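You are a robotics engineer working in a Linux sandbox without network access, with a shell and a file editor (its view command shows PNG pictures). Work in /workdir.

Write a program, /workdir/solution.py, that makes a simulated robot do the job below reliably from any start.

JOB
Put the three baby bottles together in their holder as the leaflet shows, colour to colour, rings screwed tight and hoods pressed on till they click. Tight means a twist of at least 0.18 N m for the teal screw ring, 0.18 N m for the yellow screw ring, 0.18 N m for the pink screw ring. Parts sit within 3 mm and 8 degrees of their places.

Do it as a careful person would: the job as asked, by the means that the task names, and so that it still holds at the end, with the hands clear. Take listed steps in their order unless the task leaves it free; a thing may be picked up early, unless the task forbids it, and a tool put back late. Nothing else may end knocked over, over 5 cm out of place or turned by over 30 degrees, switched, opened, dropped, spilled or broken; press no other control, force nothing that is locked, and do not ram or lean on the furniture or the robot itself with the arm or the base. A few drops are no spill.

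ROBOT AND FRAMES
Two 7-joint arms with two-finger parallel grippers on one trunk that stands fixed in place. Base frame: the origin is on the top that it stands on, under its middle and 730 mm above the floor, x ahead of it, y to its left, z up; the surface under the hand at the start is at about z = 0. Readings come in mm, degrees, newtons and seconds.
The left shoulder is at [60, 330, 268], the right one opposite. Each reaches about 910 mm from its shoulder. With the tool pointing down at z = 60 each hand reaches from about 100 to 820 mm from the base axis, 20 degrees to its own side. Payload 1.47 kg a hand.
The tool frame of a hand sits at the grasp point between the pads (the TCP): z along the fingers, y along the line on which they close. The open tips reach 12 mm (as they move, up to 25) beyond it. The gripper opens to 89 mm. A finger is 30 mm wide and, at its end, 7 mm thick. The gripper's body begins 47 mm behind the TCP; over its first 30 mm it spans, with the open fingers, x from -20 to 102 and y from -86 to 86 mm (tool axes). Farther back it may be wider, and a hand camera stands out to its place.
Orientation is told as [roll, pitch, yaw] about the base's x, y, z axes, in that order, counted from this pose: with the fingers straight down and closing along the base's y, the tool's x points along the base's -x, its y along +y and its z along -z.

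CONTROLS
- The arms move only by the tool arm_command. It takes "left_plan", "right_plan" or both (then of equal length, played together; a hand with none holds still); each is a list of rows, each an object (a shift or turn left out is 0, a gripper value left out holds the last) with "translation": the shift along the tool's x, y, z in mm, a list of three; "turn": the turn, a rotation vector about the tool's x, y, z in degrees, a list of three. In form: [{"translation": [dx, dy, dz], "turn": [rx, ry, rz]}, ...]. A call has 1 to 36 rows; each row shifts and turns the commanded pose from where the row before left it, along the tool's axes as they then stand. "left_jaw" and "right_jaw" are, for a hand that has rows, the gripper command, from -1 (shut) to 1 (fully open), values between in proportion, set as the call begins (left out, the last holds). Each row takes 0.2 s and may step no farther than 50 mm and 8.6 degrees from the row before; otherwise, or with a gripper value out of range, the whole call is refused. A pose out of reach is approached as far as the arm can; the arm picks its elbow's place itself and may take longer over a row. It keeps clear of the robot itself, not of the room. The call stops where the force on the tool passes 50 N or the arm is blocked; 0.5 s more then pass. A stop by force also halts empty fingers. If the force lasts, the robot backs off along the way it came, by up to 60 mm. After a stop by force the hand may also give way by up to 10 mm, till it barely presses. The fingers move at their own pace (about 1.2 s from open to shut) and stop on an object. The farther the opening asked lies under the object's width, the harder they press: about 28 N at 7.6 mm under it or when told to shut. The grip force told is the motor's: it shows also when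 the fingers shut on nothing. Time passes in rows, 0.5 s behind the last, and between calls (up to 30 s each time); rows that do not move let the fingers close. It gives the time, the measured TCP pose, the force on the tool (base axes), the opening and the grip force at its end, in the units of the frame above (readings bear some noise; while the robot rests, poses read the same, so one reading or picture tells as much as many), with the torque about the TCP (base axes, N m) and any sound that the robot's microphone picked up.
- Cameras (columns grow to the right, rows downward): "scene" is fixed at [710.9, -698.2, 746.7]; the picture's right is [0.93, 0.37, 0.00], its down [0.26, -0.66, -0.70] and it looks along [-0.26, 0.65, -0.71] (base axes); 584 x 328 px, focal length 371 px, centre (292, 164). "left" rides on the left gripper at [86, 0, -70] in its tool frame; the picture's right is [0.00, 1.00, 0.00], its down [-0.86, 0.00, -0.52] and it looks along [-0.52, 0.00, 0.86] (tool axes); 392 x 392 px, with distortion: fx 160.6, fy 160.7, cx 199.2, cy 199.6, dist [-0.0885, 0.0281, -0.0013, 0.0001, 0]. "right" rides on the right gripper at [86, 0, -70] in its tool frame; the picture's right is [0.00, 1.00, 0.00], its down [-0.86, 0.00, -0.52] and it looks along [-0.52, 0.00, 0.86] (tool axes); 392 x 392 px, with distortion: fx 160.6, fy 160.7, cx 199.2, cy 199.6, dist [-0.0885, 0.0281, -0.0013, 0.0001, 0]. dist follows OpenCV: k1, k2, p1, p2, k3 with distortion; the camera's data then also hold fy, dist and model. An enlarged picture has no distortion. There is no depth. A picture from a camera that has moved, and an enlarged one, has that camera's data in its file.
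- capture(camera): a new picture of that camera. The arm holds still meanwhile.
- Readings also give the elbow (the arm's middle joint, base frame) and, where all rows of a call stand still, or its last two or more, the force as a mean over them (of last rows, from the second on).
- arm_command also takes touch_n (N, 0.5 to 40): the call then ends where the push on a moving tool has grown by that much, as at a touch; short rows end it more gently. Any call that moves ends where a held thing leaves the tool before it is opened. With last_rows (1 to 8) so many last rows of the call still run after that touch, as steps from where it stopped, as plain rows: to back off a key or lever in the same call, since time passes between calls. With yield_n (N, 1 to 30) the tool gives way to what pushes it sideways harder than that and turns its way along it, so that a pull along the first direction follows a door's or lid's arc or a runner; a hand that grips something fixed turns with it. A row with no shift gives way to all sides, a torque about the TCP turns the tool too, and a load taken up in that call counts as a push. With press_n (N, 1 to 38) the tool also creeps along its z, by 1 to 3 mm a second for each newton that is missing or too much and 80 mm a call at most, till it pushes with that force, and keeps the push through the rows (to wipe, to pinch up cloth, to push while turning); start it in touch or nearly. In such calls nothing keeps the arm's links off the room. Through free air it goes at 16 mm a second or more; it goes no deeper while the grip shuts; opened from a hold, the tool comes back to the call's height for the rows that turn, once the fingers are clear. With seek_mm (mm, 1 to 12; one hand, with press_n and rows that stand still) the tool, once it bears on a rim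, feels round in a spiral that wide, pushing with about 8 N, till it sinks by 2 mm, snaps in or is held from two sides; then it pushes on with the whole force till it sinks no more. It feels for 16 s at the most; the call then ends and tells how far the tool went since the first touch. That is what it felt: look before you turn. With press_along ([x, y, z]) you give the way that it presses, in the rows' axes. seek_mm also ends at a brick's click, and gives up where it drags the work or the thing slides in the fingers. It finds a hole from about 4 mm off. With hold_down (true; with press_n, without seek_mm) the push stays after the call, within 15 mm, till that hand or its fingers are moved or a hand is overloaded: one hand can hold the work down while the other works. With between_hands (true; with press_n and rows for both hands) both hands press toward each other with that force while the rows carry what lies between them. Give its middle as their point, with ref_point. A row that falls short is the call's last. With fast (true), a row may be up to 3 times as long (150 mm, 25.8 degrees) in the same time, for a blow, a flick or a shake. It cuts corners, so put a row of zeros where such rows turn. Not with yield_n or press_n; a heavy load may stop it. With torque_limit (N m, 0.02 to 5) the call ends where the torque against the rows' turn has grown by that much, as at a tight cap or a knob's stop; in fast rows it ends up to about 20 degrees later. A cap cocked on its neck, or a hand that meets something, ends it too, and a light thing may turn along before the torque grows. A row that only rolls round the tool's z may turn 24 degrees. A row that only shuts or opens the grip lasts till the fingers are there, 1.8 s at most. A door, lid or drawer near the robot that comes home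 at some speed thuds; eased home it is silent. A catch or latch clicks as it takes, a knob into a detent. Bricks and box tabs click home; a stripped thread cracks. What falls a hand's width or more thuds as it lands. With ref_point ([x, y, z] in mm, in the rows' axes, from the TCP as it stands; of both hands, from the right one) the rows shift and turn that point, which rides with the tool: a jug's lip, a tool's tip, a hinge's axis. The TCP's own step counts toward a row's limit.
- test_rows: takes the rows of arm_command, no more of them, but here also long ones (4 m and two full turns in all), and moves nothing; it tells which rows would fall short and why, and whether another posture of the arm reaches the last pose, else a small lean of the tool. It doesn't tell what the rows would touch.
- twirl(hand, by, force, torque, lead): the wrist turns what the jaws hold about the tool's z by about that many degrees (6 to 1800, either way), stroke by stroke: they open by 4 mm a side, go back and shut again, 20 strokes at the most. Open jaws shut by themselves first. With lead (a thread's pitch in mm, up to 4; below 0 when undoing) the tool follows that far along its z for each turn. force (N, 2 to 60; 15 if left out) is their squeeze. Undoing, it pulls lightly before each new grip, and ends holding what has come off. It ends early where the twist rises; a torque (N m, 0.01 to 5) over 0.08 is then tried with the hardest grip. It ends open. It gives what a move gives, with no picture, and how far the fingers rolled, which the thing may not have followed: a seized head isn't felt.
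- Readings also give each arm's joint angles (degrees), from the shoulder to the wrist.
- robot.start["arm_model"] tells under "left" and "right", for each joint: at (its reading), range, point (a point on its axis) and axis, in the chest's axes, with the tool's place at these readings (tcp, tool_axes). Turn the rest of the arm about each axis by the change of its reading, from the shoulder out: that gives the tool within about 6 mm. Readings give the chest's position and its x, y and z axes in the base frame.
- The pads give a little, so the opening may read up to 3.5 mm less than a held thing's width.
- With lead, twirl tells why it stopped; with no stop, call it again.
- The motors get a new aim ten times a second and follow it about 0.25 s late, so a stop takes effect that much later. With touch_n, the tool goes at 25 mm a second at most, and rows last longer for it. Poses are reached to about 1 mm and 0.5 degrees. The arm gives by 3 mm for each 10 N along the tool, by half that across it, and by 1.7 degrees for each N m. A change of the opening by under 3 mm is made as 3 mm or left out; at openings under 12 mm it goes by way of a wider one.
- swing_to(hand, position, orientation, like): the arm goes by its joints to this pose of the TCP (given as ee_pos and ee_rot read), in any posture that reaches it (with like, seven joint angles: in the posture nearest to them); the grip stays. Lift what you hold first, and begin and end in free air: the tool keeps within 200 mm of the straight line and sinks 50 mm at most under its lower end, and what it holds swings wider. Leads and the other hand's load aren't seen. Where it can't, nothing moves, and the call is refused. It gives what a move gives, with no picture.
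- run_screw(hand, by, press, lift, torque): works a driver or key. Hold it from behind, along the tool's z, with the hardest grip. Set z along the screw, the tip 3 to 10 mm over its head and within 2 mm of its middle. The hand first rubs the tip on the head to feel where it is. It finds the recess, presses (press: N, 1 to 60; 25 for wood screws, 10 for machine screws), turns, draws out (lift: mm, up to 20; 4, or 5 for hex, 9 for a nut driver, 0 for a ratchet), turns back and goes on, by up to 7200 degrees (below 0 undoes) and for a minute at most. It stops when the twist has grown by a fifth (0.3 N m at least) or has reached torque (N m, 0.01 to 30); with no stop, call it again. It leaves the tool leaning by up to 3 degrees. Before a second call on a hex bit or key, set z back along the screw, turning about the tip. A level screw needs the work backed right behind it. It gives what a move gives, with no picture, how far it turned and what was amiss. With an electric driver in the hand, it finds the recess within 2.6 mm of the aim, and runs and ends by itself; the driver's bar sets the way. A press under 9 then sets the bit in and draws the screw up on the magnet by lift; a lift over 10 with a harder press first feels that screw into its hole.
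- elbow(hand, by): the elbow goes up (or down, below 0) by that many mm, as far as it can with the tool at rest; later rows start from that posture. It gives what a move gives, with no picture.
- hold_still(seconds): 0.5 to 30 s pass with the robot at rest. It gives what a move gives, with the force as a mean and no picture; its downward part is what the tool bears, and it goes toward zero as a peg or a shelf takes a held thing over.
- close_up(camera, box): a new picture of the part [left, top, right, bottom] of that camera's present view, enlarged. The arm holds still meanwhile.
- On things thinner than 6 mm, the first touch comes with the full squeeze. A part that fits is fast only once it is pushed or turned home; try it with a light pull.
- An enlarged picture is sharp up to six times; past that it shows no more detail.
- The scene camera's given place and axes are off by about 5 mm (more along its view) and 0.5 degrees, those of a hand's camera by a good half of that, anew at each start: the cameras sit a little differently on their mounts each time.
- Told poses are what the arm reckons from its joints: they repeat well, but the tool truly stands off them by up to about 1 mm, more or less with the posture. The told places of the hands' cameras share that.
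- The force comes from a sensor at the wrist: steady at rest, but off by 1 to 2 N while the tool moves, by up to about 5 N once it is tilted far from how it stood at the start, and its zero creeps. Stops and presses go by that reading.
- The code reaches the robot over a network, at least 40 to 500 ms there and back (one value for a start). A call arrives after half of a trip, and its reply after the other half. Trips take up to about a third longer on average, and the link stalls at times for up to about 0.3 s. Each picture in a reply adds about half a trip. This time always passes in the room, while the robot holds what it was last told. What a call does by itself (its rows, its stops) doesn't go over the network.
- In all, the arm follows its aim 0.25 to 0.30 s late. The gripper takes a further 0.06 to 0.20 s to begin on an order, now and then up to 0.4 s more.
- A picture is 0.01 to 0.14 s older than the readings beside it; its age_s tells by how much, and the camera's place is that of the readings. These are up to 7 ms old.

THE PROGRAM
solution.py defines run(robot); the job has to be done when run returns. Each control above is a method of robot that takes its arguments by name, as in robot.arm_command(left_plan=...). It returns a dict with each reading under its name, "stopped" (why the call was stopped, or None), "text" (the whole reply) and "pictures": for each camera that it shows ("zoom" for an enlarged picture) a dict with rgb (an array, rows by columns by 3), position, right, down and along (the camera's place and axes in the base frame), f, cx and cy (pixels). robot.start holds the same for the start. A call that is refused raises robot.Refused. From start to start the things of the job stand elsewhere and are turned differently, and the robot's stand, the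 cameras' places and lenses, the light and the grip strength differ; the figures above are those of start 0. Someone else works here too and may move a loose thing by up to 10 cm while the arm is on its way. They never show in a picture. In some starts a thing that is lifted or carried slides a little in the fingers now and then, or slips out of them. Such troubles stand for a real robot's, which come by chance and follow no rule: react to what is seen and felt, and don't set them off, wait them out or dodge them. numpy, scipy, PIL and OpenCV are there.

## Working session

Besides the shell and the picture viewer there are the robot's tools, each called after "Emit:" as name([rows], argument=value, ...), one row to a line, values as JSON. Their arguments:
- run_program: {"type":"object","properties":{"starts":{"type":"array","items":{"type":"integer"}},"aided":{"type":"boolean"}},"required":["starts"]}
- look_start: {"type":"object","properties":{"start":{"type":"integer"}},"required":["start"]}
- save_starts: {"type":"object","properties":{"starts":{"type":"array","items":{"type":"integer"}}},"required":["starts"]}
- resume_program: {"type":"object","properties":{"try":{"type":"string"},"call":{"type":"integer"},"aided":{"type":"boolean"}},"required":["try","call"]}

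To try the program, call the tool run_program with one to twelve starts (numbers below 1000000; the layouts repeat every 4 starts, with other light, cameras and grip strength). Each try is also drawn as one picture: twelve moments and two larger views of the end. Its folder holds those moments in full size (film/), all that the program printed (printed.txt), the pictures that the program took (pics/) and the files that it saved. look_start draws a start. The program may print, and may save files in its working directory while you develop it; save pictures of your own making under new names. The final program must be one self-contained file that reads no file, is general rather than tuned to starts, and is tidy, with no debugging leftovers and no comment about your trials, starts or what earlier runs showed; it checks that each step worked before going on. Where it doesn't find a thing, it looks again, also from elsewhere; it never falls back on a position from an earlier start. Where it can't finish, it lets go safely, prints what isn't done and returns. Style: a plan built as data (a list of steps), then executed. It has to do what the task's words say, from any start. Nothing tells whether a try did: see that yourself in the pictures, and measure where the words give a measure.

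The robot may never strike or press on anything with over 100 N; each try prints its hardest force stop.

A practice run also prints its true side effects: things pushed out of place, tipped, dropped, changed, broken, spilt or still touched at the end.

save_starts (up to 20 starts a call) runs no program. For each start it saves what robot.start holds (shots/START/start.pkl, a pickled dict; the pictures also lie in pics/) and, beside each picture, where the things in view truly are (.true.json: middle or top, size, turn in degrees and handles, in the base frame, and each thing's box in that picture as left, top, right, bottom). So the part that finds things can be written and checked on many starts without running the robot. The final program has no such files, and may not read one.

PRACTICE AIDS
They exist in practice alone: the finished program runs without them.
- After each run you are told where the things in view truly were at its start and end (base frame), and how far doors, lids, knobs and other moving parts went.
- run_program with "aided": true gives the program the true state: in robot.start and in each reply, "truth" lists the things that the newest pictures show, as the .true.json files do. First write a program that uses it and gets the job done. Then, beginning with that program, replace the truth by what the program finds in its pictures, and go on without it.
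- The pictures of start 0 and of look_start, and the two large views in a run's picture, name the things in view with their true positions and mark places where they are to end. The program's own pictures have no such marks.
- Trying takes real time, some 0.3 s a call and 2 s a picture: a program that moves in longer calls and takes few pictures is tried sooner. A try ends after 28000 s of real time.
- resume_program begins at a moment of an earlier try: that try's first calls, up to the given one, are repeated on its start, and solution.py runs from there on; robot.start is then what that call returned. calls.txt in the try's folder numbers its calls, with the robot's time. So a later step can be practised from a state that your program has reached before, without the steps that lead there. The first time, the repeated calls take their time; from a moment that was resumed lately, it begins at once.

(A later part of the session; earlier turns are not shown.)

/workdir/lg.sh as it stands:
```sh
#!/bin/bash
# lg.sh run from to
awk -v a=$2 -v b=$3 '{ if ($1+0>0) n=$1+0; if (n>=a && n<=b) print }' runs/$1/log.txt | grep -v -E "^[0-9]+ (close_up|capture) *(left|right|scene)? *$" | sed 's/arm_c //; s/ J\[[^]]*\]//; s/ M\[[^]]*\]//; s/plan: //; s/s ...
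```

Emit:
run_program(starts=[51,53,100,101,102,103,104,105,106,107,108,109])

```text
start 51: the program ran to its end; ended at 755 s after 530 calls; force stops 0; side effects: none; picture: runs/045_start51/film.png
truly, at the start (base frame, mm): bottle holder middle [443.0, 129.0, 26.0], turned 89.0 degrees; teal vented bottle middle [383.0, -170.0, 57.0], turned 89.0 degrees; vent tube middle [494.0, -87.0, 43.0], turned 89.0 degrees; bottle nipple middle [371.0, 345.0, 29.0], turned 89.0 degrees; yellow vented bottle middle [382.0, -255.0, 57.0], turned 89.0 degrees; vent tube middle [493.0, -172.0, 43.0], turned 89.0 degrees; bottle nipple middle [373.0, 430.0, 29.0], turned 89.0 degrees; pink vented bottle middle [384.0, -85.0, 57.0], turned 89.0 degrees; vent tube middle [492.0, -257.0, 43.0], turned 89.0 degrees; bottle nipple middle [374.0, 515.0, 29.0], turned 89.0 degrees; teal screw ring middle [459.0, 514.0, 20.0], turned -1.0 degrees; teal bottle hood middle [546.0, 343.0, 33.0], turned -1.0 degrees; yellow screw ring middle [456.0, 344.0, 20.0], turned -1.0 degrees; yellow bottle hood middle [548.0, 428.0, 33.0], turned -1.0 degrees; pink screw ring middle [458.0, 429.0, 20.0], turned -1.0 degrees; pink bottle hood middle [549.0, 513.0, 33.0], turned -1.0 degrees
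truly, at the end (base frame, mm): bottle holder middle [443.0, 130.0, 26.0], turned 89.0 degrees; teal vented bottle middle [441.0, 45.0, 63.0], turned 92.0 degrees; vent tube middle [442.0, 44.0, 85.0], turned 95.0 degrees; yellow vented bottle middle [443.0, 129.0, 63.0], turned 106.0 degrees; vent tube middle [443.0, 130.0, 85.0], turned 75.0 degrees; pink vented bottle middle [446.0, 216.0, 63.0], turned 41.0 degrees; vent tube middle [447.0, 216.0, 85.0], turned 73.0 degrees; teal screw ring middle [441.0, 45.0, 111.0], turned -95.0 degrees; teal bottle hood middle [441.0, 45.0, 137.0], turned -16.0 degrees; yellow screw ring middle [443.0, 129.0, 111.0], turned -116.0 degrees; yellow bottle hood middle [443.0, 129.0, 137.0], turned -152.0 degrees; pink screw ring middle [446.0, 216.0, 111.0], turned -92.0 degrees; pink bottle hood middle [446.0, 216.0, 137.0], turned -91.0 degrees; grey project board middle [483.0, 129.0, 23.0], turned 89.0 degrees; baby bottle leaflet middle [171.0, -24.0, 133.0], turned 94.0 degrees
[49 70] Trouble: the yellow bottle is not where it was.
[530 755] All three bottles are put together.
[530 755] real: 1200 s, cpu 60 s

start 53: the program ran to its end; ended at 724 s after 527 calls; force stops 0; side effects: none; picture: runs/045_start53/film.png
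truly, at the start (base frame, mm): bottle holder middle [431.0, 17.0, 26.0], turned 91.0 degrees; teal vented bottle middle [379.0, -283.0, 57.0], turned 91.0 degrees; vent tube middle [489.0, -197.0, 43.0], turned 91.0 degrees; bottle nipple middle [354.0, 232.0, 29.0], turned 91.0 degrees; yellow vented bottle middle [380.0, -368.0, 57.0], turned 91.0 degrees; vent tube middle [489.0, -282.0, 43.0], turned 91.0 degrees; bottle nipple middle [353.0, 317.0, 29.0], turned 91.0 degrees; pink vented bottle middle [379.0, -198.0, 57.0], turned 91.0 degrees; vent tube middle [490.0, -367.0, 43.0], turned 91.0 degrees; bottle nipple middle [352.0, 402.0, 29.0], turned 91.0 degrees; teal screw ring middle [437.0, 402.0, 20.0], turned 1.0 degrees; teal bottle hood middle [529.0, 233.0, 33.0], turned 1.0 degrees; yellow screw ring middle [439.0, 232.0, 20.0], turned 1.0 degrees; yellow bottle hood middle [528.0, 318.0, 33.0], turned 1.0 degrees; pink screw ring middle [438.0, 317.0, 20.0], turned 1.0 degrees; pink bottle hood middle [527.0, 403.0, 33.0], turned 1.0 degrees
truly, at the end (base frame, mm): bottle holder middle [432.0, 17.0, 26.0], turned 91.0 degrees; teal vented bottle middle [433.0, -70.0, 63.0], turned 86.0 degrees; vent tube middle [433.0, -71.0, 85.0], turned 87.0 degrees; bottle nipple middle [434.0, -70.0, 135.0], turned 72.0 degrees; yellow vented bottle middle [431.0, 16.0, 63.0], turned 76.0 degrees; bottle nipple middle [431.0, 16.0, 135.0], turned 107.0 degrees; pink vented bottle middle [430.0, 102.0, 63.0], turned 74.0 degrees; teal screw ring middle [433.0, -70.0, 111.0], turned -102.0 degrees; teal bottle hood middle [433.0, -70.0, 137.0], turned -44.0 degrees; yellow screw ring middle [431.0, 16.0, 111.0], turned -10.0 degrees; yellow bottle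 hood middle [431.0, 16.0, 137.0], turned -25.0 degrees; pink screw ring middle [430.0, 102.0, 111.0], turned -56.0 degrees; pink bottle hood middle [430.0, 102.0, 137.0], turned -44.0 degrees; grey project board middle [471.0, 18.0, 23.0], turned 91.0 degrees; baby bottle leaflet middle [159.0, -19.0, 133.0], turned 90.0 degrees; toddler t-shirt middle [342.0, -638.0, 35.0], its own corners (two of the hem, then the upper outer ends) [[435.0, -614.0, 4.0], [342.0, -608.0, 1.0], [266.0, -573.0, 3.0], [374.0, -734.0, 1.0]], the middle of its top edge [251.0, -679.0, 9.0], 22% lying open
[527 724] All three bottles are put together.
[527 724] real: 1200 s, cpu 59 s

start 100: the program ran to its end; ended at 913 s after 529 calls; force stops 0; side effects: none; picture: runs/045_start100/film.png
truly, at the start (base frame, mm): bottle holder middle [439.0, -38.0, 26.0], turned 90.0 degrees; teal vented bottle middle [382.0, -337.0, 57.0], turned 90.0 degrees; vent tube middle [492.0, -253.0, 43.0], turned 90.0 degrees; bottle nipple middle [365.0, 178.0, 29.0], turned 90.0 degrees; yellow vented bottle middle [381.0, -422.0, 57.0], turned 90.0 degrees; vent tube middle [492.0, -338.0, 43.0], turned 90.0 degrees; bottle nipple middle [366.0, 263.0, 29.0], turned 90.0 degrees; pink vented bottle middle [382.0, -252.0, 57.0], turned 90.0 degrees; vent tube middle [491.0, -423.0, 43.0], turned 90.0 degrees; bottle nipple middle [366.0, 348.0, 29.0], turned 90.0 degrees; teal screw ring middle [451.0, 347.0, 20.0], turned 0.0 degrees; teal bottle hood middle [540.0, 176.0, 33.0], turned 0.0 degrees; yellow screw ring middle [450.0, 177.0, 20.0], turned 0.0 degrees; yellow bottle hood middle [541.0, 261.0, 33.0], turned 0.0 degrees; pink screw ring middle [451.0,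 262.0, 20.0], turned 0.0 degrees; pink bottle hood middle [541.0, 346.0, 33.0], turned 0.0 degrees
truly, at the end (base frame, mm): bottle holder middle [439.0, -38.0, 26.0], turned 90.0 degrees; teal vented bottle middle [439.0, -125.0, 63.0], turned 82.0 degrees; vent tube middle [439.0, -125.0, 85.0], turned 82.0 degrees; bottle nipple middle [439.0, -125.0, 135.0], turned 52.0 degrees; yellow vented bottle middle [440.0, -38.0, 63.0], turned 69.0 degrees; vent tube middle [440.0, -38.0, 85.0], turned 69.0 degrees; pink vented bottle middle [439.0, 47.0, 63.0], turned 119.0 degrees; vent tube middle [440.0, 47.0, 85.0], turned 132.0 degrees; teal screw ring middle [439.0, -125.0, 111.0], turned -18.0 degrees; teal bottle hood middle [439.0, -125.0, 137.0], turned -46.0 degrees; yellow screw ring middle [440.0, -38.0, 111.0], turned -11.0 degrees; yellow bottle hood middle [440.0, -38.0, 137.0], turned -30.0 degrees; pink screw ring middle [439.0, 47.0, 111.0], turned -100.0 degrees; pink bottle hood middle [439.0, 47.0, 137.0], turned -30.0 degrees; grey project board middle [479.0, -38.0, 23.0], turned 90.0 degrees; baby bottle leaflet middle [162.0, -47.0, 133.0], turned 92.0 degrees
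[47 85] Trouble: the yellow bottle is not where it was.
[217 356] Trouble: the nipple for the pink bottle does not sit in its place.
[529 913] All three bottles are put together.
[529 913] real: 1400 s, cpu 56 s

start 101: the program ran to its end; ended at 914 s after 629 calls; force stops 0; side effects: none; picture: runs/045_start101/film.png
truly, at the start (base frame, mm): bottle holder middle [431.0, 17.0, 26.0], turned 91.0 degrees; teal vented bottle middle [379.0, -283.0, 57.0], turned 91.0 degrees; vent tube middle [489.0, -197.0, 43.0], turned 91.0 degrees; bottle nipple middle [354.0, 232.0, 29.0], turned 91.0 degrees; yellow vented bottle middle [380.0, -368.0, 57.0], turned 91.0 degrees; vent tube middle [489.0, -282.0, 43.0], turned 91.0 degrees; bottle nipple middle [353.0, 317.0, 29.0], turned 91.0 degrees; pink vented bottle middle [379.0, -198.0, 57.0], turned 91.0 degrees; vent tube middle [490.0, -367.0, 43.0], turned 91.0 degrees; bottle nipple middle [352.0, 402.0, 29.0], turned 91.0 degrees; teal screw ring middle [437.0, 402.0, 20.0], turned 1.0 degrees; teal bottle hood middle [529.0, 233.0, 33.0], turned 1.0 degrees; yellow screw ring middle [439.0, 232.0, 20.0], turned 1.0 degrees; yellow bottle hood middle [528.0, 318.0, 33.0], turned 1.0 degrees; pink screw ring middle [438.0, 317.0, 20.0], turned 1.0 degrees; pink bottle hood middle [527.0, 403.0, 33.0], turned 1.0 degrees
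truly, at the end (base frame, mm): bottle holder middle [432.0, 18.0, 26.0], turned 91.0 degrees; teal vented bottle middle [433.0, -67.0, 63.0], turned 88.0 degrees; vent tube middle [433.0, -67.0, 85.0], turned 146.0 degrees; bottle nipple middle [433.0, -68.0, 135.0], turned 119.0 degrees; yellow vented bottle middle [431.0, 19.0, 63.0], turned 108.0 degrees; bottle nipple middle [431.0, 19.0, 135.0], turned 87.0 degrees; pink vented bottle middle [430.0, 104.0, 63.0], turned 126.0 degrees; teal screw ring middle [433.0, -67.0, 111.0], turned 79.0 degrees; teal bottle hood middle [433.0, -67.0, 137.0], turned -44.0 degrees; yellow screw ring middle [431.0, 19.0, 111.0], turned -10.0 degrees; yellow bottle hood middle [431.0, 19.0, 137.0], turned -30.0 degrees; pink screw ring middle [430.0, 104.0, 111.0], turned -55.0 degrees; pink bottle hood middle [430.0, 104.0, 137.0], turned -44.0 degrees; grey project board middle [471.0, 18.0, 23.0], turned 91.0 degrees; baby bottle leaflet middle [159.0, -19.0, 133.0], turned 90.0 degrees; toddler t-shirt middle [342.0, -638.0, 35.0], its own corners (two of the hem, then the upper outer ends) [[435.0, -614.0, 4.0], [342.0, -608.0, 1.0], [266.0, -573.0, 3.0], [374.0, -734.0, 1.0]], the middle of its top edge [251.0, -679.0, 9.0], 22% lying open
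[48 64] Trouble: the yellow bottle is not where it was.
[62 87] Trouble: the right hand stopped: stopped (right hand): the held thing left the tool; the commanded pose is now the measured one.
[149 208] Trouble: the right hand stopped: stopped (right hand): the held thing left the tool; the commanded pose is now the measured one.
[236 342] Trouble: the nipple for the teal bottle does not sit in its place.
[258 370] Trouble: the nipple for the teal bottle does not sit in its place.
[282 396] Trouble: the nipple for the teal bottle does not sit in its place.
[629 914] All three bottles are put together.
[629 914] real: 1371 s, cpu 70 s

start 102: the program ran to its end; ended at 759 s after 518 calls; force stops 0; side effects: none; picture: runs/045_start102/film.png
truly, at the start (base frame, mm): bottle holder middle [404.0, -66.0, 26.0], turned 135.0 degrees; teal vented bottle middle [577.0, -317.0, 57.0], turned 135.0 degrees; vent tube middle [595.0, -180.0, 43.0], turned 135.0 degrees; bottle nipple middle [200.0, 34.0, 29.0], turned 135.0 degrees; yellow vented bottle middle [637.0, -378.0, 57.0], turned 135.0 degrees; vent tube middle [655.0, -240.0, 43.0], turned 135.0 degrees; bottle nipple middle [140.0, 94.0, 29.0], turned 135.0 degrees; pink vented bottle middle [517.0, -257.0, 57.0], turned 135.0 degrees; vent tube middle [715.0, -300.0, 43.0], turned 135.0 degrees; bottle nipple middle [80.0, 154.0, 29.0], turned 135.0 degrees; teal screw ring middle [140.0, 214.0, 20.0], turned 45.0 degrees; teal bottle hood middle [324.0, 157.0, 33.0], turned 45.0 degrees; yellow screw ring middle [260.0, 94.0, 20.0], turned 45.0 degrees; yellow bottle hood middle [264.0, 217.0, 33.0], turned 45.0 degrees; pink screw ring middle [200.0, 154.0, 20.0], turned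 45.0 degrees; pink bottle hood middle [204.0, 278.0, 33.0], turned 45.0 degrees
truly, at the end (base frame, mm): bottle holder middle [405.0, -66.0, 26.0], turned 135.0 degrees; teal vented bottle middle [466.0, -127.0, 63.0], turned 130.0 degrees; bottle nipple middle [466.0, -127.0, 135.0], turned 40.0 degrees; yellow vented bottle middle [406.0, -65.0, 63.0], turned -155.0 degrees; pink vented bottle middle [346.0, -5.0, 63.0], turned 172.0 degrees; teal screw ring middle [466.0, -127.0, 111.0], turned 3.0 degrees; teal bottle hood middle [466.0, -127.0, 137.0], turned 15.0 degrees; yellow screw ring middle [406.0, -65.0, 111.0], turned 17.0 degrees; yellow bottle hood middle [406.0, -65.0, 137.0], turned -106.0 degrees; pink screw ring middle [346.0, -5.0, 111.0], turned -18.0 degrees; pink bottle hood middle [346.0, -5.0, 137.0], turned -75.0 degrees; grey project board middle [433.0, -38.0, 23.0], turned 135.0 degrees; baby bottle leaflet middle [250.0, -276.0, 133.0], turned 138.0 degrees
[518 759] All three bottles are put together.
[518 759] real: 1303 s, cpu 49 s

start 103: the program ran to its end; ended at 897 s after 525 calls; force stops 0; side effects: none; picture: runs/045_start103/film.png
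truly, at the start (base frame, mm): bottle holder middle [443.0, 129.0, 26.0], turned 89.0 degrees; teal vented bottle middle [383.0, -170.0, 57.0], turned 89.0 degrees; vent tube middle [494.0, -87.0, 43.0], turned 89.0 degrees; bottle nipple middle [371.0, 345.0, 29.0], turned 89.0 degrees; yellow vented bottle middle [382.0, -255.0, 57.0], turned 89.0 degrees; vent tube middle [493.0, -172.0, 43.0], turned 89.0 degrees; bottle nipple middle [373.0, 430.0, 29.0], turned 89.0 degrees; pink vented bottle middle [384.0, -85.0, 57.0], turned 89.0 degrees; vent tube middle [492.0, -257.0, 43.0], turned 89.0 degrees; bottle nipple middle [374.0, 515.0, 29.0], turned 89.0 degrees; teal screw ring middle [459.0, 514.0, 20.0], turned -1.0 degrees; teal bottle hood middle [546.0, 343.0, 33.0], turned -1.0 degrees; yellow screw ring middle [456.0, 344.0, 20.0], turned -1.0 degrees; yellow bottle hood middle [548.0, 428.0, 33.0], turned -1.0 degrees; pink screw ring middle [458.0, 429.0, 20.0], turned -1.0 degrees; pink bottle hood middle [549.0, 513.0, 33.0], turned -1.0 degrees
truly, at the end (base frame, mm): bottle holder middle [443.0, 129.0, 26.0], turned 89.0 degrees; teal vented bottle middle [442.0, 42.0, 63.0], turned 82.0 degrees; vent tube middle [442.0, 42.0, 85.0], turned 66.0 degrees; bottle nipple middle [442.0, 42.0, 135.0], turned 53.0 degrees; yellow vented bottle middle [443.0, 129.0, 63.0], turned 101.0 degrees; vent tube middle [443.0, 129.0, 85.0], turned 67.0 degrees; pink vented bottle middle [444.0, 214.0, 63.0], turned 162.0 degrees; vent tube middle [445.0, 214.0, 85.0], turned -139.0 degrees; teal screw ring middle [442.0, 42.0, 111.0], turned -108.0 degrees; teal bottle hood middle [442.0, 42.0, 137.0], turned -16.0 degrees; yellow screw ring middle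 [443.0, 129.0, 111.0], turned -107.0 degrees; yellow bottle hood middle [443.0, 129.0, 137.0], turned -151.0 degrees; pink screw ring middle [444.0, 214.0, 111.0], turned -57.0 degrees; pink bottle hood middle [444.0, 214.0, 137.0], turned -91.0 degrees; grey project board middle [483.0, 129.0, 23.0], turned 89.0 degrees; baby bottle leaflet middle [171.0, -24.0, 133.0], turned 94.0 degrees
[525 897] All three bottles are put together.
[525 897] real: 1367 s, cpu 61 s

start 104: the program ran to its end; ended at 811 s after 585 calls; force stops 0; side effects: none; picture: runs/045_start104/film.png
truly, at the start (base frame, mm): bottle holder middle [439.0, -38.0, 26.0], turned 90.0 degrees; teal vented bottle middle [382.0, -337.0, 57.0], turned 90.0 degrees; vent tube middle [492.0, -253.0, 43.0], turned 90.0 degrees; bottle nipple middle [365.0, 178.0, 29.0], turned 90.0 degrees; yellow vented bottle middle [381.0, -422.0, 57.0], turned 90.0 degrees; vent tube middle [492.0, -338.0, 43.0], turned 90.0 degrees; bottle nipple middle [366.0, 263.0, 29.0], turned 90.0 degrees; pink vented bottle middle [382.0, -252.0, 57.0], turned 90.0 degrees; vent tube middle [491.0, -423.0, 43.0], turned 90.0 degrees; bottle nipple middle [366.0, 348.0, 29.0], turned 90.0 degrees; teal screw ring middle [451.0, 347.0, 20.0], turned 0.0 degrees; teal bottle hood middle [540.0, 176.0, 33.0], turned 0.0 degrees; yellow screw ring middle [450.0, 177.0, 20.0], turned 0.0 degrees; yellow bottle hood middle [541.0, 261.0, 33.0], turned 0.0 degrees; pink screw ring middle [451.0, 262.0, 20.0], turned 0.0 degrees; pink bottle hood middle [541.0, 346.0, 33.0], turned 0.0 degrees
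truly, at the end (base frame, mm): bottle holder middle [439.0, -38.0, 26.0], turned 90.0 degrees; teal vented bottle middle [438.0, -125.0, 63.0], turned 91.0 degrees; vent tube middle [438.0, -125.0, 85.0], turned 91.0 degrees; bottle nipple middle [438.0, -125.0, 135.0], turned 75.0 degrees; yellow vented bottle middle [440.0, -38.0, 63.0], turned 74.0 degrees; bottle nipple middle [439.0, -37.0, 135.0], turned 88.0 degrees; pink vented bottle middle [440.0, 47.0, 63.0], turned 75.0 degrees; teal screw ring middle [438.0, -125.0, 111.0], turned -13.0 degrees; teal bottle hood middle [438.0, -125.0, 137.0], turned -45.0 degrees; yellow screw ring middle [440.0, -38.0, 111.0], turned -11.0 degrees; yellow bottle hood middle [440.0, -38.0, 137.0], turned -30.0 degrees; pink screw ring middle [440.0, 47.0, 111.0], turned 49.0 degrees; pink bottle hood middle [440.0, 47.0, 137.0], turned -30.0 degrees; grey project board middle [479.0, -38.0, 23.0], turned 90.0 degrees; baby bottle leaflet middle [162.0, -47.0, 133.0], turned 92.0 degrees; toddler t-shirt middle [342.0, -638.0, 35.0], its own corners (two of the hem, then the upper outer ends) [[435.0, -614.0, 4.0], [342.0, -608.0, 1.0], [266.0, -573.0, 3.0], [374.0, -734.0, 1.0]], the middle of its top edge [251.0, -679.0, 9.0], 22% lying open
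[210 280] Trouble: the nipple for the pink bottle does not sit in its place.
[221 296] Trouble: the nipple for the pink bottle has slipped out of the fingers.
[294 380] Trouble: the teal ring does not go onto the nipple for the teal bottle.
[585 811] All three bottles are put together.
[585 811] real: 1321 s, cpu 52 s

start 105: the program ran to its end; ended at 695 s after 511 calls; force stops 0; side effects: none; picture: runs/045_start105/film.png
truly, at the start (base frame, mm): bottle holder middle [431.0, 17.0, 26.0], turned 91.0 degrees; teal vented bottle middle [379.0, -283.0, 57.0], turned 91.0 degrees; vent tube middle [489.0, -197.0, 43.0], turned 91.0 degrees; bottle nipple middle [354.0, 232.0, 29.0], turned 91.0 degrees; yellow vented bottle middle [380.0, -368.0, 57.0], turned 91.0 degrees; vent tube middle [489.0, -282.0, 43.0], turned 91.0 degrees; bottle nipple middle [353.0, 317.0, 29.0], turned 91.0 degrees; pink vented bottle middle [379.0, -198.0, 57.0], turned 91.0 degrees; vent tube middle [490.0, -367.0, 43.0], turned 91.0 degrees; bottle nipple middle [352.0, 402.0, 29.0], turned 91.0 degrees; teal screw ring middle [437.0, 402.0, 20.0], turned 1.0 degrees; teal bottle hood middle [529.0, 233.0, 33.0], turned 1.0 degrees; yellow screw ring middle [439.0, 232.0, 20.0], turned 1.0 degrees; yellow bottle hood middle [528.0, 318.0, 33.0], turned 1.0 degrees; pink screw ring middle [438.0, 317.0, 20.0], turned 1.0 degrees; pink bottle hood middle [527.0, 403.0, 33.0], turned 1.0 degrees
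truly, at the end (base frame, mm): bottle holder middle [432.0, 17.0, 26.0], turned 91.0 degrees; teal vented bottle middle [433.0, -70.0, 63.0], turned 89.0 degrees; vent tube middle [433.0, -70.0, 85.0], turned 88.0 degrees; yellow vented bottle middle [432.0, 17.0, 63.0], turned 75.0 degrees; vent tube middle [432.0, 16.0, 85.0], turned 105.0 degrees; pink vented bottle middle [431.0, 104.0, 63.0], turned 74.0 degrees; teal screw ring middle [433.0, -70.0, 111.0], turned -107.0 degrees; teal bottle hood middle [433.0, -70.0, 137.0], turned -45.0 degrees; yellow screw ring middle [432.0, 17.0, 111.0], turned -5.0 degrees; yellow bottle hood middle [432.0, 17.0, 137.0], turned -29.0 degrees; pink screw ring middle [431.0, 104.0, 111.0], turned -55.0 degrees; pink bottle hood middle [431.0, 104.0, 137.0], turned -44.0 degrees; grey project board middle [471.0, 18.0, 23.0], turned 91.0 degrees; baby bottle leaflet middle [159.0, -19.0, 133.0], turned 90.0 degrees; toddler t-shirt middle [342.0, -638.0, 35.0], its own corners (two of the hem, then the upper outer ends) [[435.0, -614.0, 4.0], [342.0, -608.0, 1.0], [266.0, -573.0, 3.0], [374.0, -734.0, 1.0]], the middle of its top edge [251.0, -679.0, 9.0], 22% lying open
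[511 695] All three bottles are put together.
[511 695] real: 1121 s, cpu 49 s

start 106: the program ran to its end; ended at 897 s after 548 calls; force stops 0; side effects: none; picture: runs/045_start106/film.png
truly, at the start (base frame, mm): bottle holder middle [404.0, -66.0, 26.0], turned 135.0 degrees; teal vented bottle middle [577.0, -317.0, 57.0], turned 135.0 degrees; vent tube middle [595.0, -180.0, 43.0], turned 135.0 degrees; bottle nipple middle [200.0, 34.0, 29.0], turned 135.0 degrees; yellow vented bottle middle [637.0, -378.0, 57.0], turned 135.0 degrees; vent tube middle [655.0, -240.0, 43.0], turned 135.0 degrees; bottle nipple middle [140.0, 94.0, 29.0], turned 135.0 degrees; pink vented bottle middle [517.0, -257.0, 57.0], turned 135.0 degrees; vent tube middle [715.0, -300.0, 43.0], turned 135.0 degrees; bottle nipple middle [80.0, 154.0, 29.0], turned 135.0 degrees; teal screw ring middle [140.0, 214.0, 20.0], turned 45.0 degrees; teal bottle hood middle [324.0, 157.0, 33.0], turned 45.0 degrees; yellow screw ring middle [260.0, 94.0, 20.0], turned 45.0 degrees; yellow bottle hood middle [264.0, 217.0, 33.0], turned 45.0 degrees; pink screw ring middle [200.0, 154.0, 20.0], turned 45.0 degrees; pink bottle hood middle [204.0, 278.0, 33.0], turned 45.0 degrees
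truly, at the end (base frame, mm): bottle holder middle [404.0, -66.0, 26.0], turned 135.0 degrees; teal vented bottle middle [465.0, -128.0, 63.0], turned 162.0 degrees; vent tube middle [465.0, -128.0, 85.0], turned 115.0 degrees; bottle nipple middle [465.0, -128.0, 135.0], turned 164.0 degrees; yellow vented bottle middle [404.0, -65.0, 63.0], turned -179.0 degrees; vent tube middle [404.0, -65.0, 85.0], turned 169.0 degrees; bottle nipple middle [404.0, -65.0, 135.0], turned 46.0 degrees; pink vented bottle middle [344.0, -4.0, 63.0], turned 145.0 degrees; teal screw ring middle [465.0, -128.0, 111.0], turned 4.0 degrees; teal bottle hood middle [465.0, -128.0, 137.0], turned -5.0 degrees; yellow screw ring middle [404.0, -65.0, 111.0], turned 20.0 degrees; yellow bottle hood middle [404.0, -65.0, 137.0], turned -105.0 degrees; pink screw ring middle [344.0, -4.0, 111.0], turned -41.0 degrees; pink bottle hood middle [344.0, -4.0, 137.0], turned -74.0 degrees; grey project board middle [433.0, -38.0, 23.0], turned 135.0 degrees; baby bottle leaflet middle [250.0, -276.0, 133.0], turned 138.0 degrees
[165 252] Trouble: the right hand stopped: stopped (right hand): the held thing left the tool; the commanded pose is now the measured one.
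[548 897] All three bottles are put together.
[548 897] real: 1423 s, cpu 58 s

start 107: the program ran to its end; ended at 996 s after 534 calls; force stops 0; side effects: none; picture: runs/045_start107/film.png
truly, at the start (base frame, mm): bottle holder middle [443.0, 129.0, 26.0], turned 89.0 degrees; teal vented bottle middle [383.0, -170.0, 57.0], turned 89.0 degrees; vent tube middle [494.0, -87.0, 43.0], turned 89.0 degrees; bottle nipple middle [371.0, 345.0, 29.0], turned 89.0 degrees; yellow vented bottle middle [382.0, -255.0, 57.0], turned 89.0 degrees; vent tube middle [493.0, -172.0, 43.0], turned 89.0 degrees; bottle nipple middle [373.0, 430.0, 29.0], turned 89.0 degrees; pink vented bottle middle [384.0, -85.0, 57.0], turned 89.0 degrees; vent tube middle [492.0, -257.0, 43.0], turned 89.0 degrees; bottle nipple middle [374.0, 515.0, 29.0], turned 89.0 degrees; teal screw ring middle [459.0, 514.0, 20.0], turned -1.0 degrees; teal bottle hood middle [546.0, 343.0, 33.0], turned -1.0 degrees; yellow screw ring middle [456.0, 344.0, 20.0], turned -1.0 degrees; yellow bottle hood middle [548.0, 428.0, 33.0], turned -1.0 degrees; pink screw ring middle [458.0, 429.0, 20.0], turned -1.0 degrees; pink bottle hood middle [549.0, 513.0, 33.0], turned -1.0 degrees
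truly, at the end (base frame, mm): bottle holder middle [443.0, 129.0, 26.0], turned 89.0 degrees; teal vented bottle middle [441.0, 44.0, 63.0], turned 89.0 degrees; vent tube middle [441.0, 44.0, 85.0], turned 74.0 degrees; yellow vented bottle middle [444.0, 129.0, 63.0], turned 85.0 degrees; vent tube middle [444.0, 128.0, 85.0], turned 72.0 degrees; pink vented bottle middle [445.0, 215.0, 63.0], turned 83.0 degrees; vent tube middle [445.0, 214.0, 85.0], turned -135.0 degrees; teal screw ring middle [441.0, 44.0, 111.0], turned -101.0 degrees; teal bottle hood middle [441.0, 44.0, 137.0], turned -16.0 degrees; yellow screw ring middle [444.0, 129.0, 111.0], turned -101.0 degrees; yellow bottle hood middle [444.0, 129.0, 137.0], turned -121.0 degrees; pink screw ring middle [445.0, 215.0, 111.0], turned -62.0 degrees; pink bottle hood middle [445.0, 215.0, 137.0], turned -90.0 degrees; grey project board middle [483.0, 129.0, 23.0], turned 89.0 degrees; baby bottle leaflet middle [171.0, -24.0, 133.0], turned 94.0 degrees
[534 995] All three bottles are put together.
[534 995] real: 1485 s, cpu 49 s

start 108: the program ran to its end; ended at 774 s after 527 calls; force stops 0; side effects: none; picture: runs/045_start108/film.png
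truly, at the start (base frame, mm): bottle holder middle [439.0, -38.0, 26.0], turned 90.0 degrees; teal vented bottle middle [382.0, -337.0, 57.0], turned 90.0 degrees; vent tube middle [492.0, -253.0, 43.0], turned 90.0 degrees; bottle nipple middle [365.0, 178.0, 29.0], turned 90.0 degrees; yellow vented bottle middle [381.0, -422.0, 57.0], turned 90.0 degrees; vent tube middle [492.0, -338.0, 43.0], turned 90.0 degrees; bottle nipple middle [366.0, 263.0, 29.0], turned 90.0 degrees; pink vented bottle middle [382.0, -252.0, 57.0], turned 90.0 degrees; vent tube middle [491.0, -423.0, 43.0], turned 90.0 degrees; bottle nipple middle [366.0, 348.0, 29.0], turned 90.0 degrees; teal screw ring middle [451.0, 347.0, 20.0], turned 0.0 degrees; teal bottle hood middle [540.0, 176.0, 33.0], turned 0.0 degrees; yellow screw ring middle [450.0, 177.0, 20.0], turned 0.0 degrees; yellow bottle hood middle [541.0, 261.0, 33.0], turned 0.0 degrees; pink screw ring middle [451.0, 262.0, 20.0], turned 0.0 degrees; pink bottle hood middle [541.0, 346.0, 33.0], turned 0.0 degrees
truly, at the end (base frame, mm): bottle holder middle [439.0, -38.0, 26.0], turned 90.0 degrees; teal vented bottle middle [440.0, -125.0, 63.0], turned 91.0 degrees; vent tube middle [440.0, -125.0, 85.0], turned 91.0 degrees; bottle nipple middle [440.0, -125.0, 135.0], turned 89.0 degrees; yellow vented bottle middle [440.0, -39.0, 63.0], turned 55.0 degrees; vent tube middle [440.0, -39.0, 85.0], turned 85.0 degrees; pink vented bottle middle [439.0, 48.0, 63.0], turned 117.0 degrees; vent tube middle [439.0, 48.0, 85.0], turned 132.0 degrees; teal screw ring middle [440.0, -125.0, 111.0], turned -6.0 degrees; teal bottle hood middle [440.0, -125.0, 137.0], turned -45.0 degrees; yellow screw ring middle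 [440.0, -39.0, 111.0], turned -11.0 degrees; yellow bottle hood middle [440.0, -39.0, 137.0], turned -30.0 degrees; pink screw ring middle [439.0, 48.0, 111.0], turned -56.0 degrees; pink bottle hood middle [439.0, 48.0, 137.0], turned -30.0 degrees; grey project board middle [479.0, -38.0, 23.0], turned 90.0 degrees; baby bottle leaflet middle [162.0, -47.0, 133.0], turned 92.0 degrees
[75 112] Trouble: the pink bottle has slipped out of the fingers.
[76 112] Trouble: the right hand stopped: stopped in row 1 (right hand): the held thing left the tool; the commanded pose is now the measured one.
[527 774] All three bottles are put together.
[527 774] real: 1221 s, cpu 51 s

start 109: the program ran to its end; ended at 833 s after 556 calls; force stops 0; side effects: none; picture: runs/045_start109/film.png
truly, at the start (base frame, mm): bottle holder middle [431.0, 17.0, 26.0], turned 91.0 degrees; teal vented bottle middle [379.0, -283.0, 57.0], turned 91.0 degrees; vent tube middle [489.0, -197.0, 43.0], turned 91.0 degrees; bottle nipple middle [354.0, 232.0, 29.0], turned 91.0 degrees; yellow vented bottle middle [380.0, -368.0, 57.0], turned 91.0 degrees; vent tube middle [489.0, -282.0, 43.0], turned 91.0 degrees; bottle nipple middle [353.0, 317.0, 29.0], turned 91.0 degrees; pink vented bottle middle [379.0, -198.0, 57.0], turned 91.0 degrees; vent tube middle [490.0, -367.0, 43.0], turned 91.0 degrees; bottle nipple middle [352.0, 402.0, 29.0], turned 91.0 degrees; teal screw ring middle [437.0, 402.0, 20.0], turned 1.0 degrees; teal bottle hood middle [529.0, 233.0, 33.0], turned 1.0 degrees; yellow screw ring middle [439.0, 232.0, 20.0], turned 1.0 degrees; yellow bottle hood middle [528.0, 318.0, 33.0], turned 1.0 degrees; pink screw ring middle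 [438.0, 317.0, 20.0], turned 1.0 degrees; pink bottle hood middle [527.0, 403.0, 33.0], turned 1.0 degrees
truly, at the end (base frame, mm): bottle holder middle [432.0, 17.0, 26.0], turned 90.0 degrees; teal vented bottle middle [432.0, -70.0, 63.0], turned 86.0 degrees; vent tube middle [432.0, -70.0, 85.0], turned 86.0 degrees; bottle nipple middle [432.0, -70.0, 135.0], turned 72.0 degrees; yellow vented bottle middle [432.0, 16.0, 63.0], turned 69.0 degrees; vent tube middle [433.0, 16.0, 85.0], turned 3.0 degrees; pink vented bottle middle [432.0, 102.0, 63.0], turned 78.0 degrees; vent tube middle [432.0, 102.0, 85.0], turned 104.0 degrees; teal screw ring middle [432.0, -70.0, 111.0], turned -101.0 degrees; teal bottle hood middle [432.0, -70.0, 137.0], turned -44.0 degrees; yellow screw ring middle [432.0, 16.0, 111.0], turned -12.0 degrees; yellow bottle hood middle [432.0, 16.0, 137.0], turned -29.0 degrees; pink screw ring middle [432.0, 102.0, 111.0], turned -50.0 degrees; pink bottle hood middle [432.0, 102.0, 137.0], turned -30.0 degrees; grey project board middle [471.0, 18.0, 23.0], turned 91.0 degrees; baby bottle leaflet middle [159.0, -19.0, 133.0], turned 90.0 degrees
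[119 170] Trouble: the right hand stopped: stopped (right hand): the held thing left the tool; the commanded pose is now the measured one.
[556 833] All three bottles are put together.
[556 833] real: 1279 s, cpu 60 s
```

```bash
cd /workdir; ./lg.sh 045_start101 222 308 150 | sed 's/ for the teal bottle//'
```

```text
222 [328] l {1,jaw: 22} p[354.6,232.7,40.0] r[-0.1,0.0,45.0] F[0.8,0.3,1.2] w24.2 g4.9  
223 [329] l {2} p[354.6,232.5,108.6] r[-0.3,-0.1,45.1] F[0.5,0.3,0.7] w24.2 g4.0  
   fit_held nipple teal m 2.79 at [353.7, 232.3, 76.9] tilt 1 az 52 
225 [331] r swing  p[566.5,-490.4,370.9] r[-5.8,8.2,60.2] F[-0.4,-0.3,-0.1] w55.8 g0.0  
226 [332] l swing  p[355.1,231.9,170.0] r[-0.2,0.0,45.0] F[0.5,0.8,0.2] w24.2 g3.9  
227 [334] l swing  p[470.5,-32.7,170.3] r[0.2,-1.3,44.9] F[0.3,-0.3,0.0] w24.2 g3.9  
   fit_resting vent teal m 1.80 at [433.4, -68.0, 50.4] tilt 0 az -134 
229 [336] l {2} p[434.3,-67.7,171.0] r[-0.2,-1.0,45.0] F[0.9,0.7,0.0] w24.2 g4.2  
   fit_held nipple teal m 2.76 at [433.4, -67.8, 138.8] tilt 1 az 45 
231 [337] l {1} p[434.1,-67.9,171.8] r[-0.2,-1.4,45.0] F[0.3,0.5,0.1] w24.2 g3.9  
232 [338] l {2,touch_n: 5} p[434.5,-67.9,156.3] r[-0.2,-1.4,45.0] F[0.4,0.4,0.1] w24.2 g4.0  
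233 [340] l {5,touch_n: 3} p[434.8,-68.6,148.5] r[-0.2,-1.4,45.0] F[0.3,0.9,0.8] w24.2 g4.1  5 (left hand): TOUCH
234 [341] l {1,jaw: 50} p[434.8,-68.6,148.5] r[-0.2,-1.4,45.0] F[0.4,0.7,0.5] w50.3 g0.0  
235 [342] l {2} p[434.3,-67.8,205.5] r[-0.2,-1.4,45.0] F[0.6,0.5,0.0] w50.3 g0.0  
   fit_seated nipple teal m 2.52 at [432.7, -68.9, 116.5] tilt 0 az 94 
## Trouble: the nipple does not sit in its place.
237 [345] r {1,jaw: 72} p[566.9,-490.9,370.4] r[-5.8,8.3,60.4] F[-0.1,-0.4,-0.2] w71.8 g0.0  
238 [346] l {1,jaw: 66} p[434.4,-68.3,205.7] r[-0.2,-1.4,45.0] F[0.5,0.8,0.1] w66.3 g0.0  
239 [347] l {1} p[434.5,-67.9,220.6] r[-0.2,-1.4,45.0] F[0.4,0.6,0.3] w66.3 g0.0  
## Next: set a nipple on the teal bottle.
240 [349] l swing  p[597.3,324.9,336.4] r[-0.6,-2.8,93.9] F[0.6,0.6,0.4] w66.3 g0.0  
241 [351] r swing  p[433.5,-17.4,202.6] r[-0.1,0.3,89.8] F[0.0,-0.4,0.1] w71.8 g0.1
   fit_resting nipple teal m 1.24 at [433.2, -69.6, 116.5] tilt 0 az 94 
243 [354] r {2,jaw: 50} p[433.5,-69.1,202.9] r[-0.1,0.4,89.8] F[-0.5,0.2,0.3] w49.5 g0.1  
244 [356] r {6,touch_n: 5} p[433.6,-69.2,145.6] r[0.0,0.4,89.8] F[-0.2,0.0,0.2] w49.5 g0.0  
   fit_resting nipple teal m 1.70 at [433.2, -70.1, 116.3] tilt 0 az 94 
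246 [359] r {1,jaw: 22} p[433.3,-69.1,146.4] r[-0.1,0.4,89.8] F[-0.4,0.1,0.2] w30.8 g24.3  
247 [360] r {1} p[433.1,-69.2,186.6] r[0.0,0.4,89.8] F[-0.4,0.0,-0.3] w30.8 g25.0  
   fit_held nipple teal m 2.17 at [433.6, -69.5, 155.9] tilt 1 az 74 
249 [362] r swing  p[407.2,-22.6,170.4] r[-0.4,-0.5,119.9] F[-0.3,-0.4,-0.2] w30.8 g25.2
   fit_resting vent teal m 2.31 at [433.5, -69.4, 50.3] tilt 0 az -76 
251 [363] r {2} p[433.2,-69.5,170.1] r[-0.4,-0.3,120.1] F[-0.2,-0.4,0.3] w30.8 g24.8  
   fit_held nipple teal m 2.22 at [433.9, -69.5, 138.9] tilt 0 az 168 
253 [364] r {1} p[433.2,-69.4,170.1] r[-0.4,-0.3,120.0] F[-0.3,0.2,0.0] w30.8 g24.8  
254 [365] r {2,touch_n: 5} p[433.3,-69.5,156.0] r[-0.3,-0.3,120.0] F[-0.1,0.2,0.5] w30.8 g25.5  
255 [367] r {5,touch_n: 3} p[433.7,-69.1,146.2] r[-0.3,-0.3,120.1] F[-0.5,-0.2,1.4] w30.8 g24.6  5 (right hand): TOUCH
256 [369] r {1,jaw: 50} p[433.8,-69.3,146.2] r[-0.3,-0.3,120.0] F[-0.2,-0.1,0.6] w49.5 g0.1  
257 [370] r {2} p[433.1,-69.7,203.9] r[-0.4,-0.3,120.0] F[-0.3,-0.2,-0.1] w49.5 g0.1  
   fit_seated nipple teal m 1.77 at [434.4, -69.0, 116.9] tilt 0 az -22 
## Trouble: the nipple does not sit in its place.
259 [371] r {1,jaw: 66} p[433.3,-69.6,203.6] r[-0.3,-0.3,120.0] F[-0.2,0.1,0.0] w65.5 g0.1  
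260 [372] r {1} p[433.1,-69.0,221.0] r[-0.4,-0.3,120.0] F[-0.7,-0.2,0.2] w65.5 g0.1  
## Next: set a nipple on the teal bottle.
261 [374] r swing  p[383.7,-55.4,203.5] r[-0.1,-0.4,165.1] F[-0.1,0.0,0.4] w65.5 g0.1  
   fit_resting nipple teal m 1.31 at [434.9, -67.8, 116.8] tilt 0 az -22 
263 [376] r {2,jaw: 50} p[435.3,-67.3,202.9] r[-0.1,-0.4,165.0] F[-0.3,-0.2,0.3] w49.5 g0.0  
264 [380] r {6,touch_n: 5} p[434.2,-68.0,146.1] r[-0.1,-0.4,165.0] F[-0.2,-0.1,0.1] w49.5 g0.0  
   fit_resting nipple teal m 1.56 at [437.4, -69.0, 116.8] tilt 0 az -22 
266 [381] r {1} p[438.5,-68.9,146.8] r[-0.1,-0.4,164.9] F[-0.3,0.0,0.4] w49.5 g0.0  
267 [383] r {1,jaw: 22} p[438.6,-69.0,146.9] r[-0.1,-0.4,164.9] F[-0.8,-0.6,2.8] w29.2 g19.7  
268 [384] r {1} p[437.4,-69.0,186.7] r[0.1,-0.6,164.9] F[-0.3,-0.1,-0.2] w30.8 g27.8  
   fit_held nipple teal m 1.77 at [433.3, -66.9, 153.9] tilt 1 az 111 
270 [386] r swing  p[385.6,-57.8,171.8] r[-0.6,-0.9,164.7] F[-0.8,-0.1,0.0] w30.8 g27.9  
   fit_resting vent teal m 1.94 at [432.9, -68.4, 50.3] tilt 0 az -23 
272 [387] r {2} p[436.6,-70.1,172.1] r[-0.6,-0.9,164.8] F[-0.1,0.0,-0.1] w30.8 g27.6  
   fit_held nipple teal m 2.14 at [432.6, -68.2, 139.7] tilt 0 az 152 
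274 [388] r {1} p[436.5,-70.5,171.9] r[-0.8,-1.4,164.8] F[-0.4,-0.2,-0.2] w30.8 g28.1  
275 [390] r {2,touch_n: 5} p[436.6,-70.3,157.4] r[-0.8,-1.3,164.8] F[-0.3,-0.1,0.0] w30.8 g27.9  
276 [390] r {1} p[436.5,-70.3,157.0] r[-0.8,-1.4,164.8] F[-0.1,0.0,-0.1] w30.8 g28.5  
277 [391] r {1} p[436.5,-70.3,157.1] r[-0.8,-1.4,164.8] F[-0.1,0.1,0.1] w30.8 g27.8  
278 [392] r {1} p[437.9,-70.2,156.8] r[-0.8,-1.4,164.8] F[-0.4,-0.1,0.1] w30.8 g27.7  
279 [394] r {5,touch_n: 3} p[438.1,-69.8,146.7] r[-0.8,-1.3,164.8] F[-0.4,-0.1,1.1] w30.8 g27.9  5 (right hand): TOUCH
280 [395] r {1,jaw: 50} p[438.1,-69.9,146.7] r[-0.8,-1.3,164.8] F[-0.4,0.2,0.3] w49.5 g0.1  
281 [396] r {2} p[437.6,-70.3,202.6] r[-0.8,-1.3,164.8] F[-0.5,-0.2,-0.2] w49.5 g0.0  
   fit_seated nipple teal m 2.22 at [434.9, -67.3, 116.7] tilt 0 az -9 
## Trouble: the nipple does not sit in its place.
283 [398] r {1,jaw: 66} p[438.3,-69.9,202.9] r[-0.8,-1.3,164.8] F[-0.4,-0.4,0.1] w65.5 g0.1  
284 [399] r {1} p[437.7,-70.2,220.5] r[-0.8,-1.3,164.8] F[-0.5,0.0,0.2] w65.5 g0.1  
## Next: set a nipple on the teal bottle.
285 [401] r swing  p[389.1,-93.4,202.8] r[-0.1,-0.3,-149.8] F[-0.1,0.3,0.0] w65.5 g0.0  
   fit_resting nipple teal m 1.40 at [433.6, -67.1, 116.6] tilt 0 az -9 
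287 [403] r {2,jaw: 50} p[433.1,-67.0,202.9] r[-0.1,-0.4,-149.9] F[-0.3,-0.4,0.2] w49.5 g0.1  
288 [406] r {6,touch_n: 5} p[433.1,-67.1,146.3] r[-0.1,-0.2,-149.9] F[-0.4,-0.2,0.4] w49.5 g0.0  
   fit_resting nipple teal m 1.65 at [436.0, -65.9, 116.5] tilt 0 az -9 
290 [407] r {1} p[436.2,-65.2,146.5] r[-0.1,-0.2,-149.9] F[-0.1,-0.3,0.2] w49.5 g0.0  
291 [409] r {1,jaw: 22} p[436.8,-65.2,147.1] r[-0.1,-0.2,-149.9] F[0.1,-1.0,3.6] w27.7 g15.4  
292 [411] r {1} p[436.9,-66.6,186.2] r[-0.1,-0.2,-149.9] F[-0.2,-0.1,0.1] w23.0 g4.7  
   fit_held nipple teal m 2.05 at [432.6, -68.2, 152.7] tilt 0 az 180 
294 [412] r swing  p[399.7,-103.1,172.6] r[-0.4,-0.4,-134.9] F[0.1,0.3,0.1] w23.0 g4.5  
   fit_resting vent teal m 1.97 at [432.1, -67.9, 50.2] tilt 0 az 42 
296 [414] r {2} p[436.0,-66.0,173.5] r[-0.4,-0.5,-134.9] F[-0.2,-0.2,0.1] w23.0 g4.5  
   fit_held nipple teal m 2.25 at [432.5, -68.7, 140.1] tilt 0 az -180 
298 [416] r {1} p[435.3,-65.4,173.1] r[-0.4,-0.5,-134.9] F[-0.3,0.0,0.3] w23.0 g4.6  
299 [417] r {2,touch_n: 5} p[435.3,-65.4,158.3] r[-0.4,-0.5,-134.9] F[-0.4,-0.2,0.2] w23.0 g5.0  
300 [418] r {1} p[435.3,-65.4,158.5] r[-0.4,-0.5,-134.9] F[-0.3,0.0,0.0] w23.0 g4.7  
301 [419] r {1} p[436.8,-65.2,158.4] r[-0.4,-0.5,-134.9] F[-0.3,-0.4,0.0] w23.0 g4.6  
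302 [419] r {1} p[435.2,-65.3,158.4] r[-0.4,-0.5,-134.9] F[-0.1,-0.1,0.0] w23.0 g4.9  
303 [421] r {5,touch_n: 3} p[435.3,-65.0,150.1] r[-0.4,-0.5,-134.9] F[0.2,-0.3,0.3] w23.0 g4.3  5 (right hand): TOUCH
304 [422] r {1,jaw: 50} p[435.3,-65.0,150.1] r[-0.4,-0.5,-134.9] F[0.4,-0.1,-0.1] w49.9 g0.2  
305 [423] r {2} p[435.1,-65.3,205.7] r[-0.4,-0.5,-134.9] F[-0.7,0.1,0.3] w49.5 g0.0  
   fit_seated nipple teal m 2.29 at [432.9, -67.8, 116.4] tilt 0 az 48 
## Next: set a nipple on the yellow bottle.
307 [426] l swing  p[390.4,354.0,94.8] r[-0.2,-0.1,45.1] F[0.3,0.8,0.4] w66.3 g0.0  
   fit_resting nipple yellow m 2.39 at [353.5, 317.2, 9.1] tilt 0 az -14 
```

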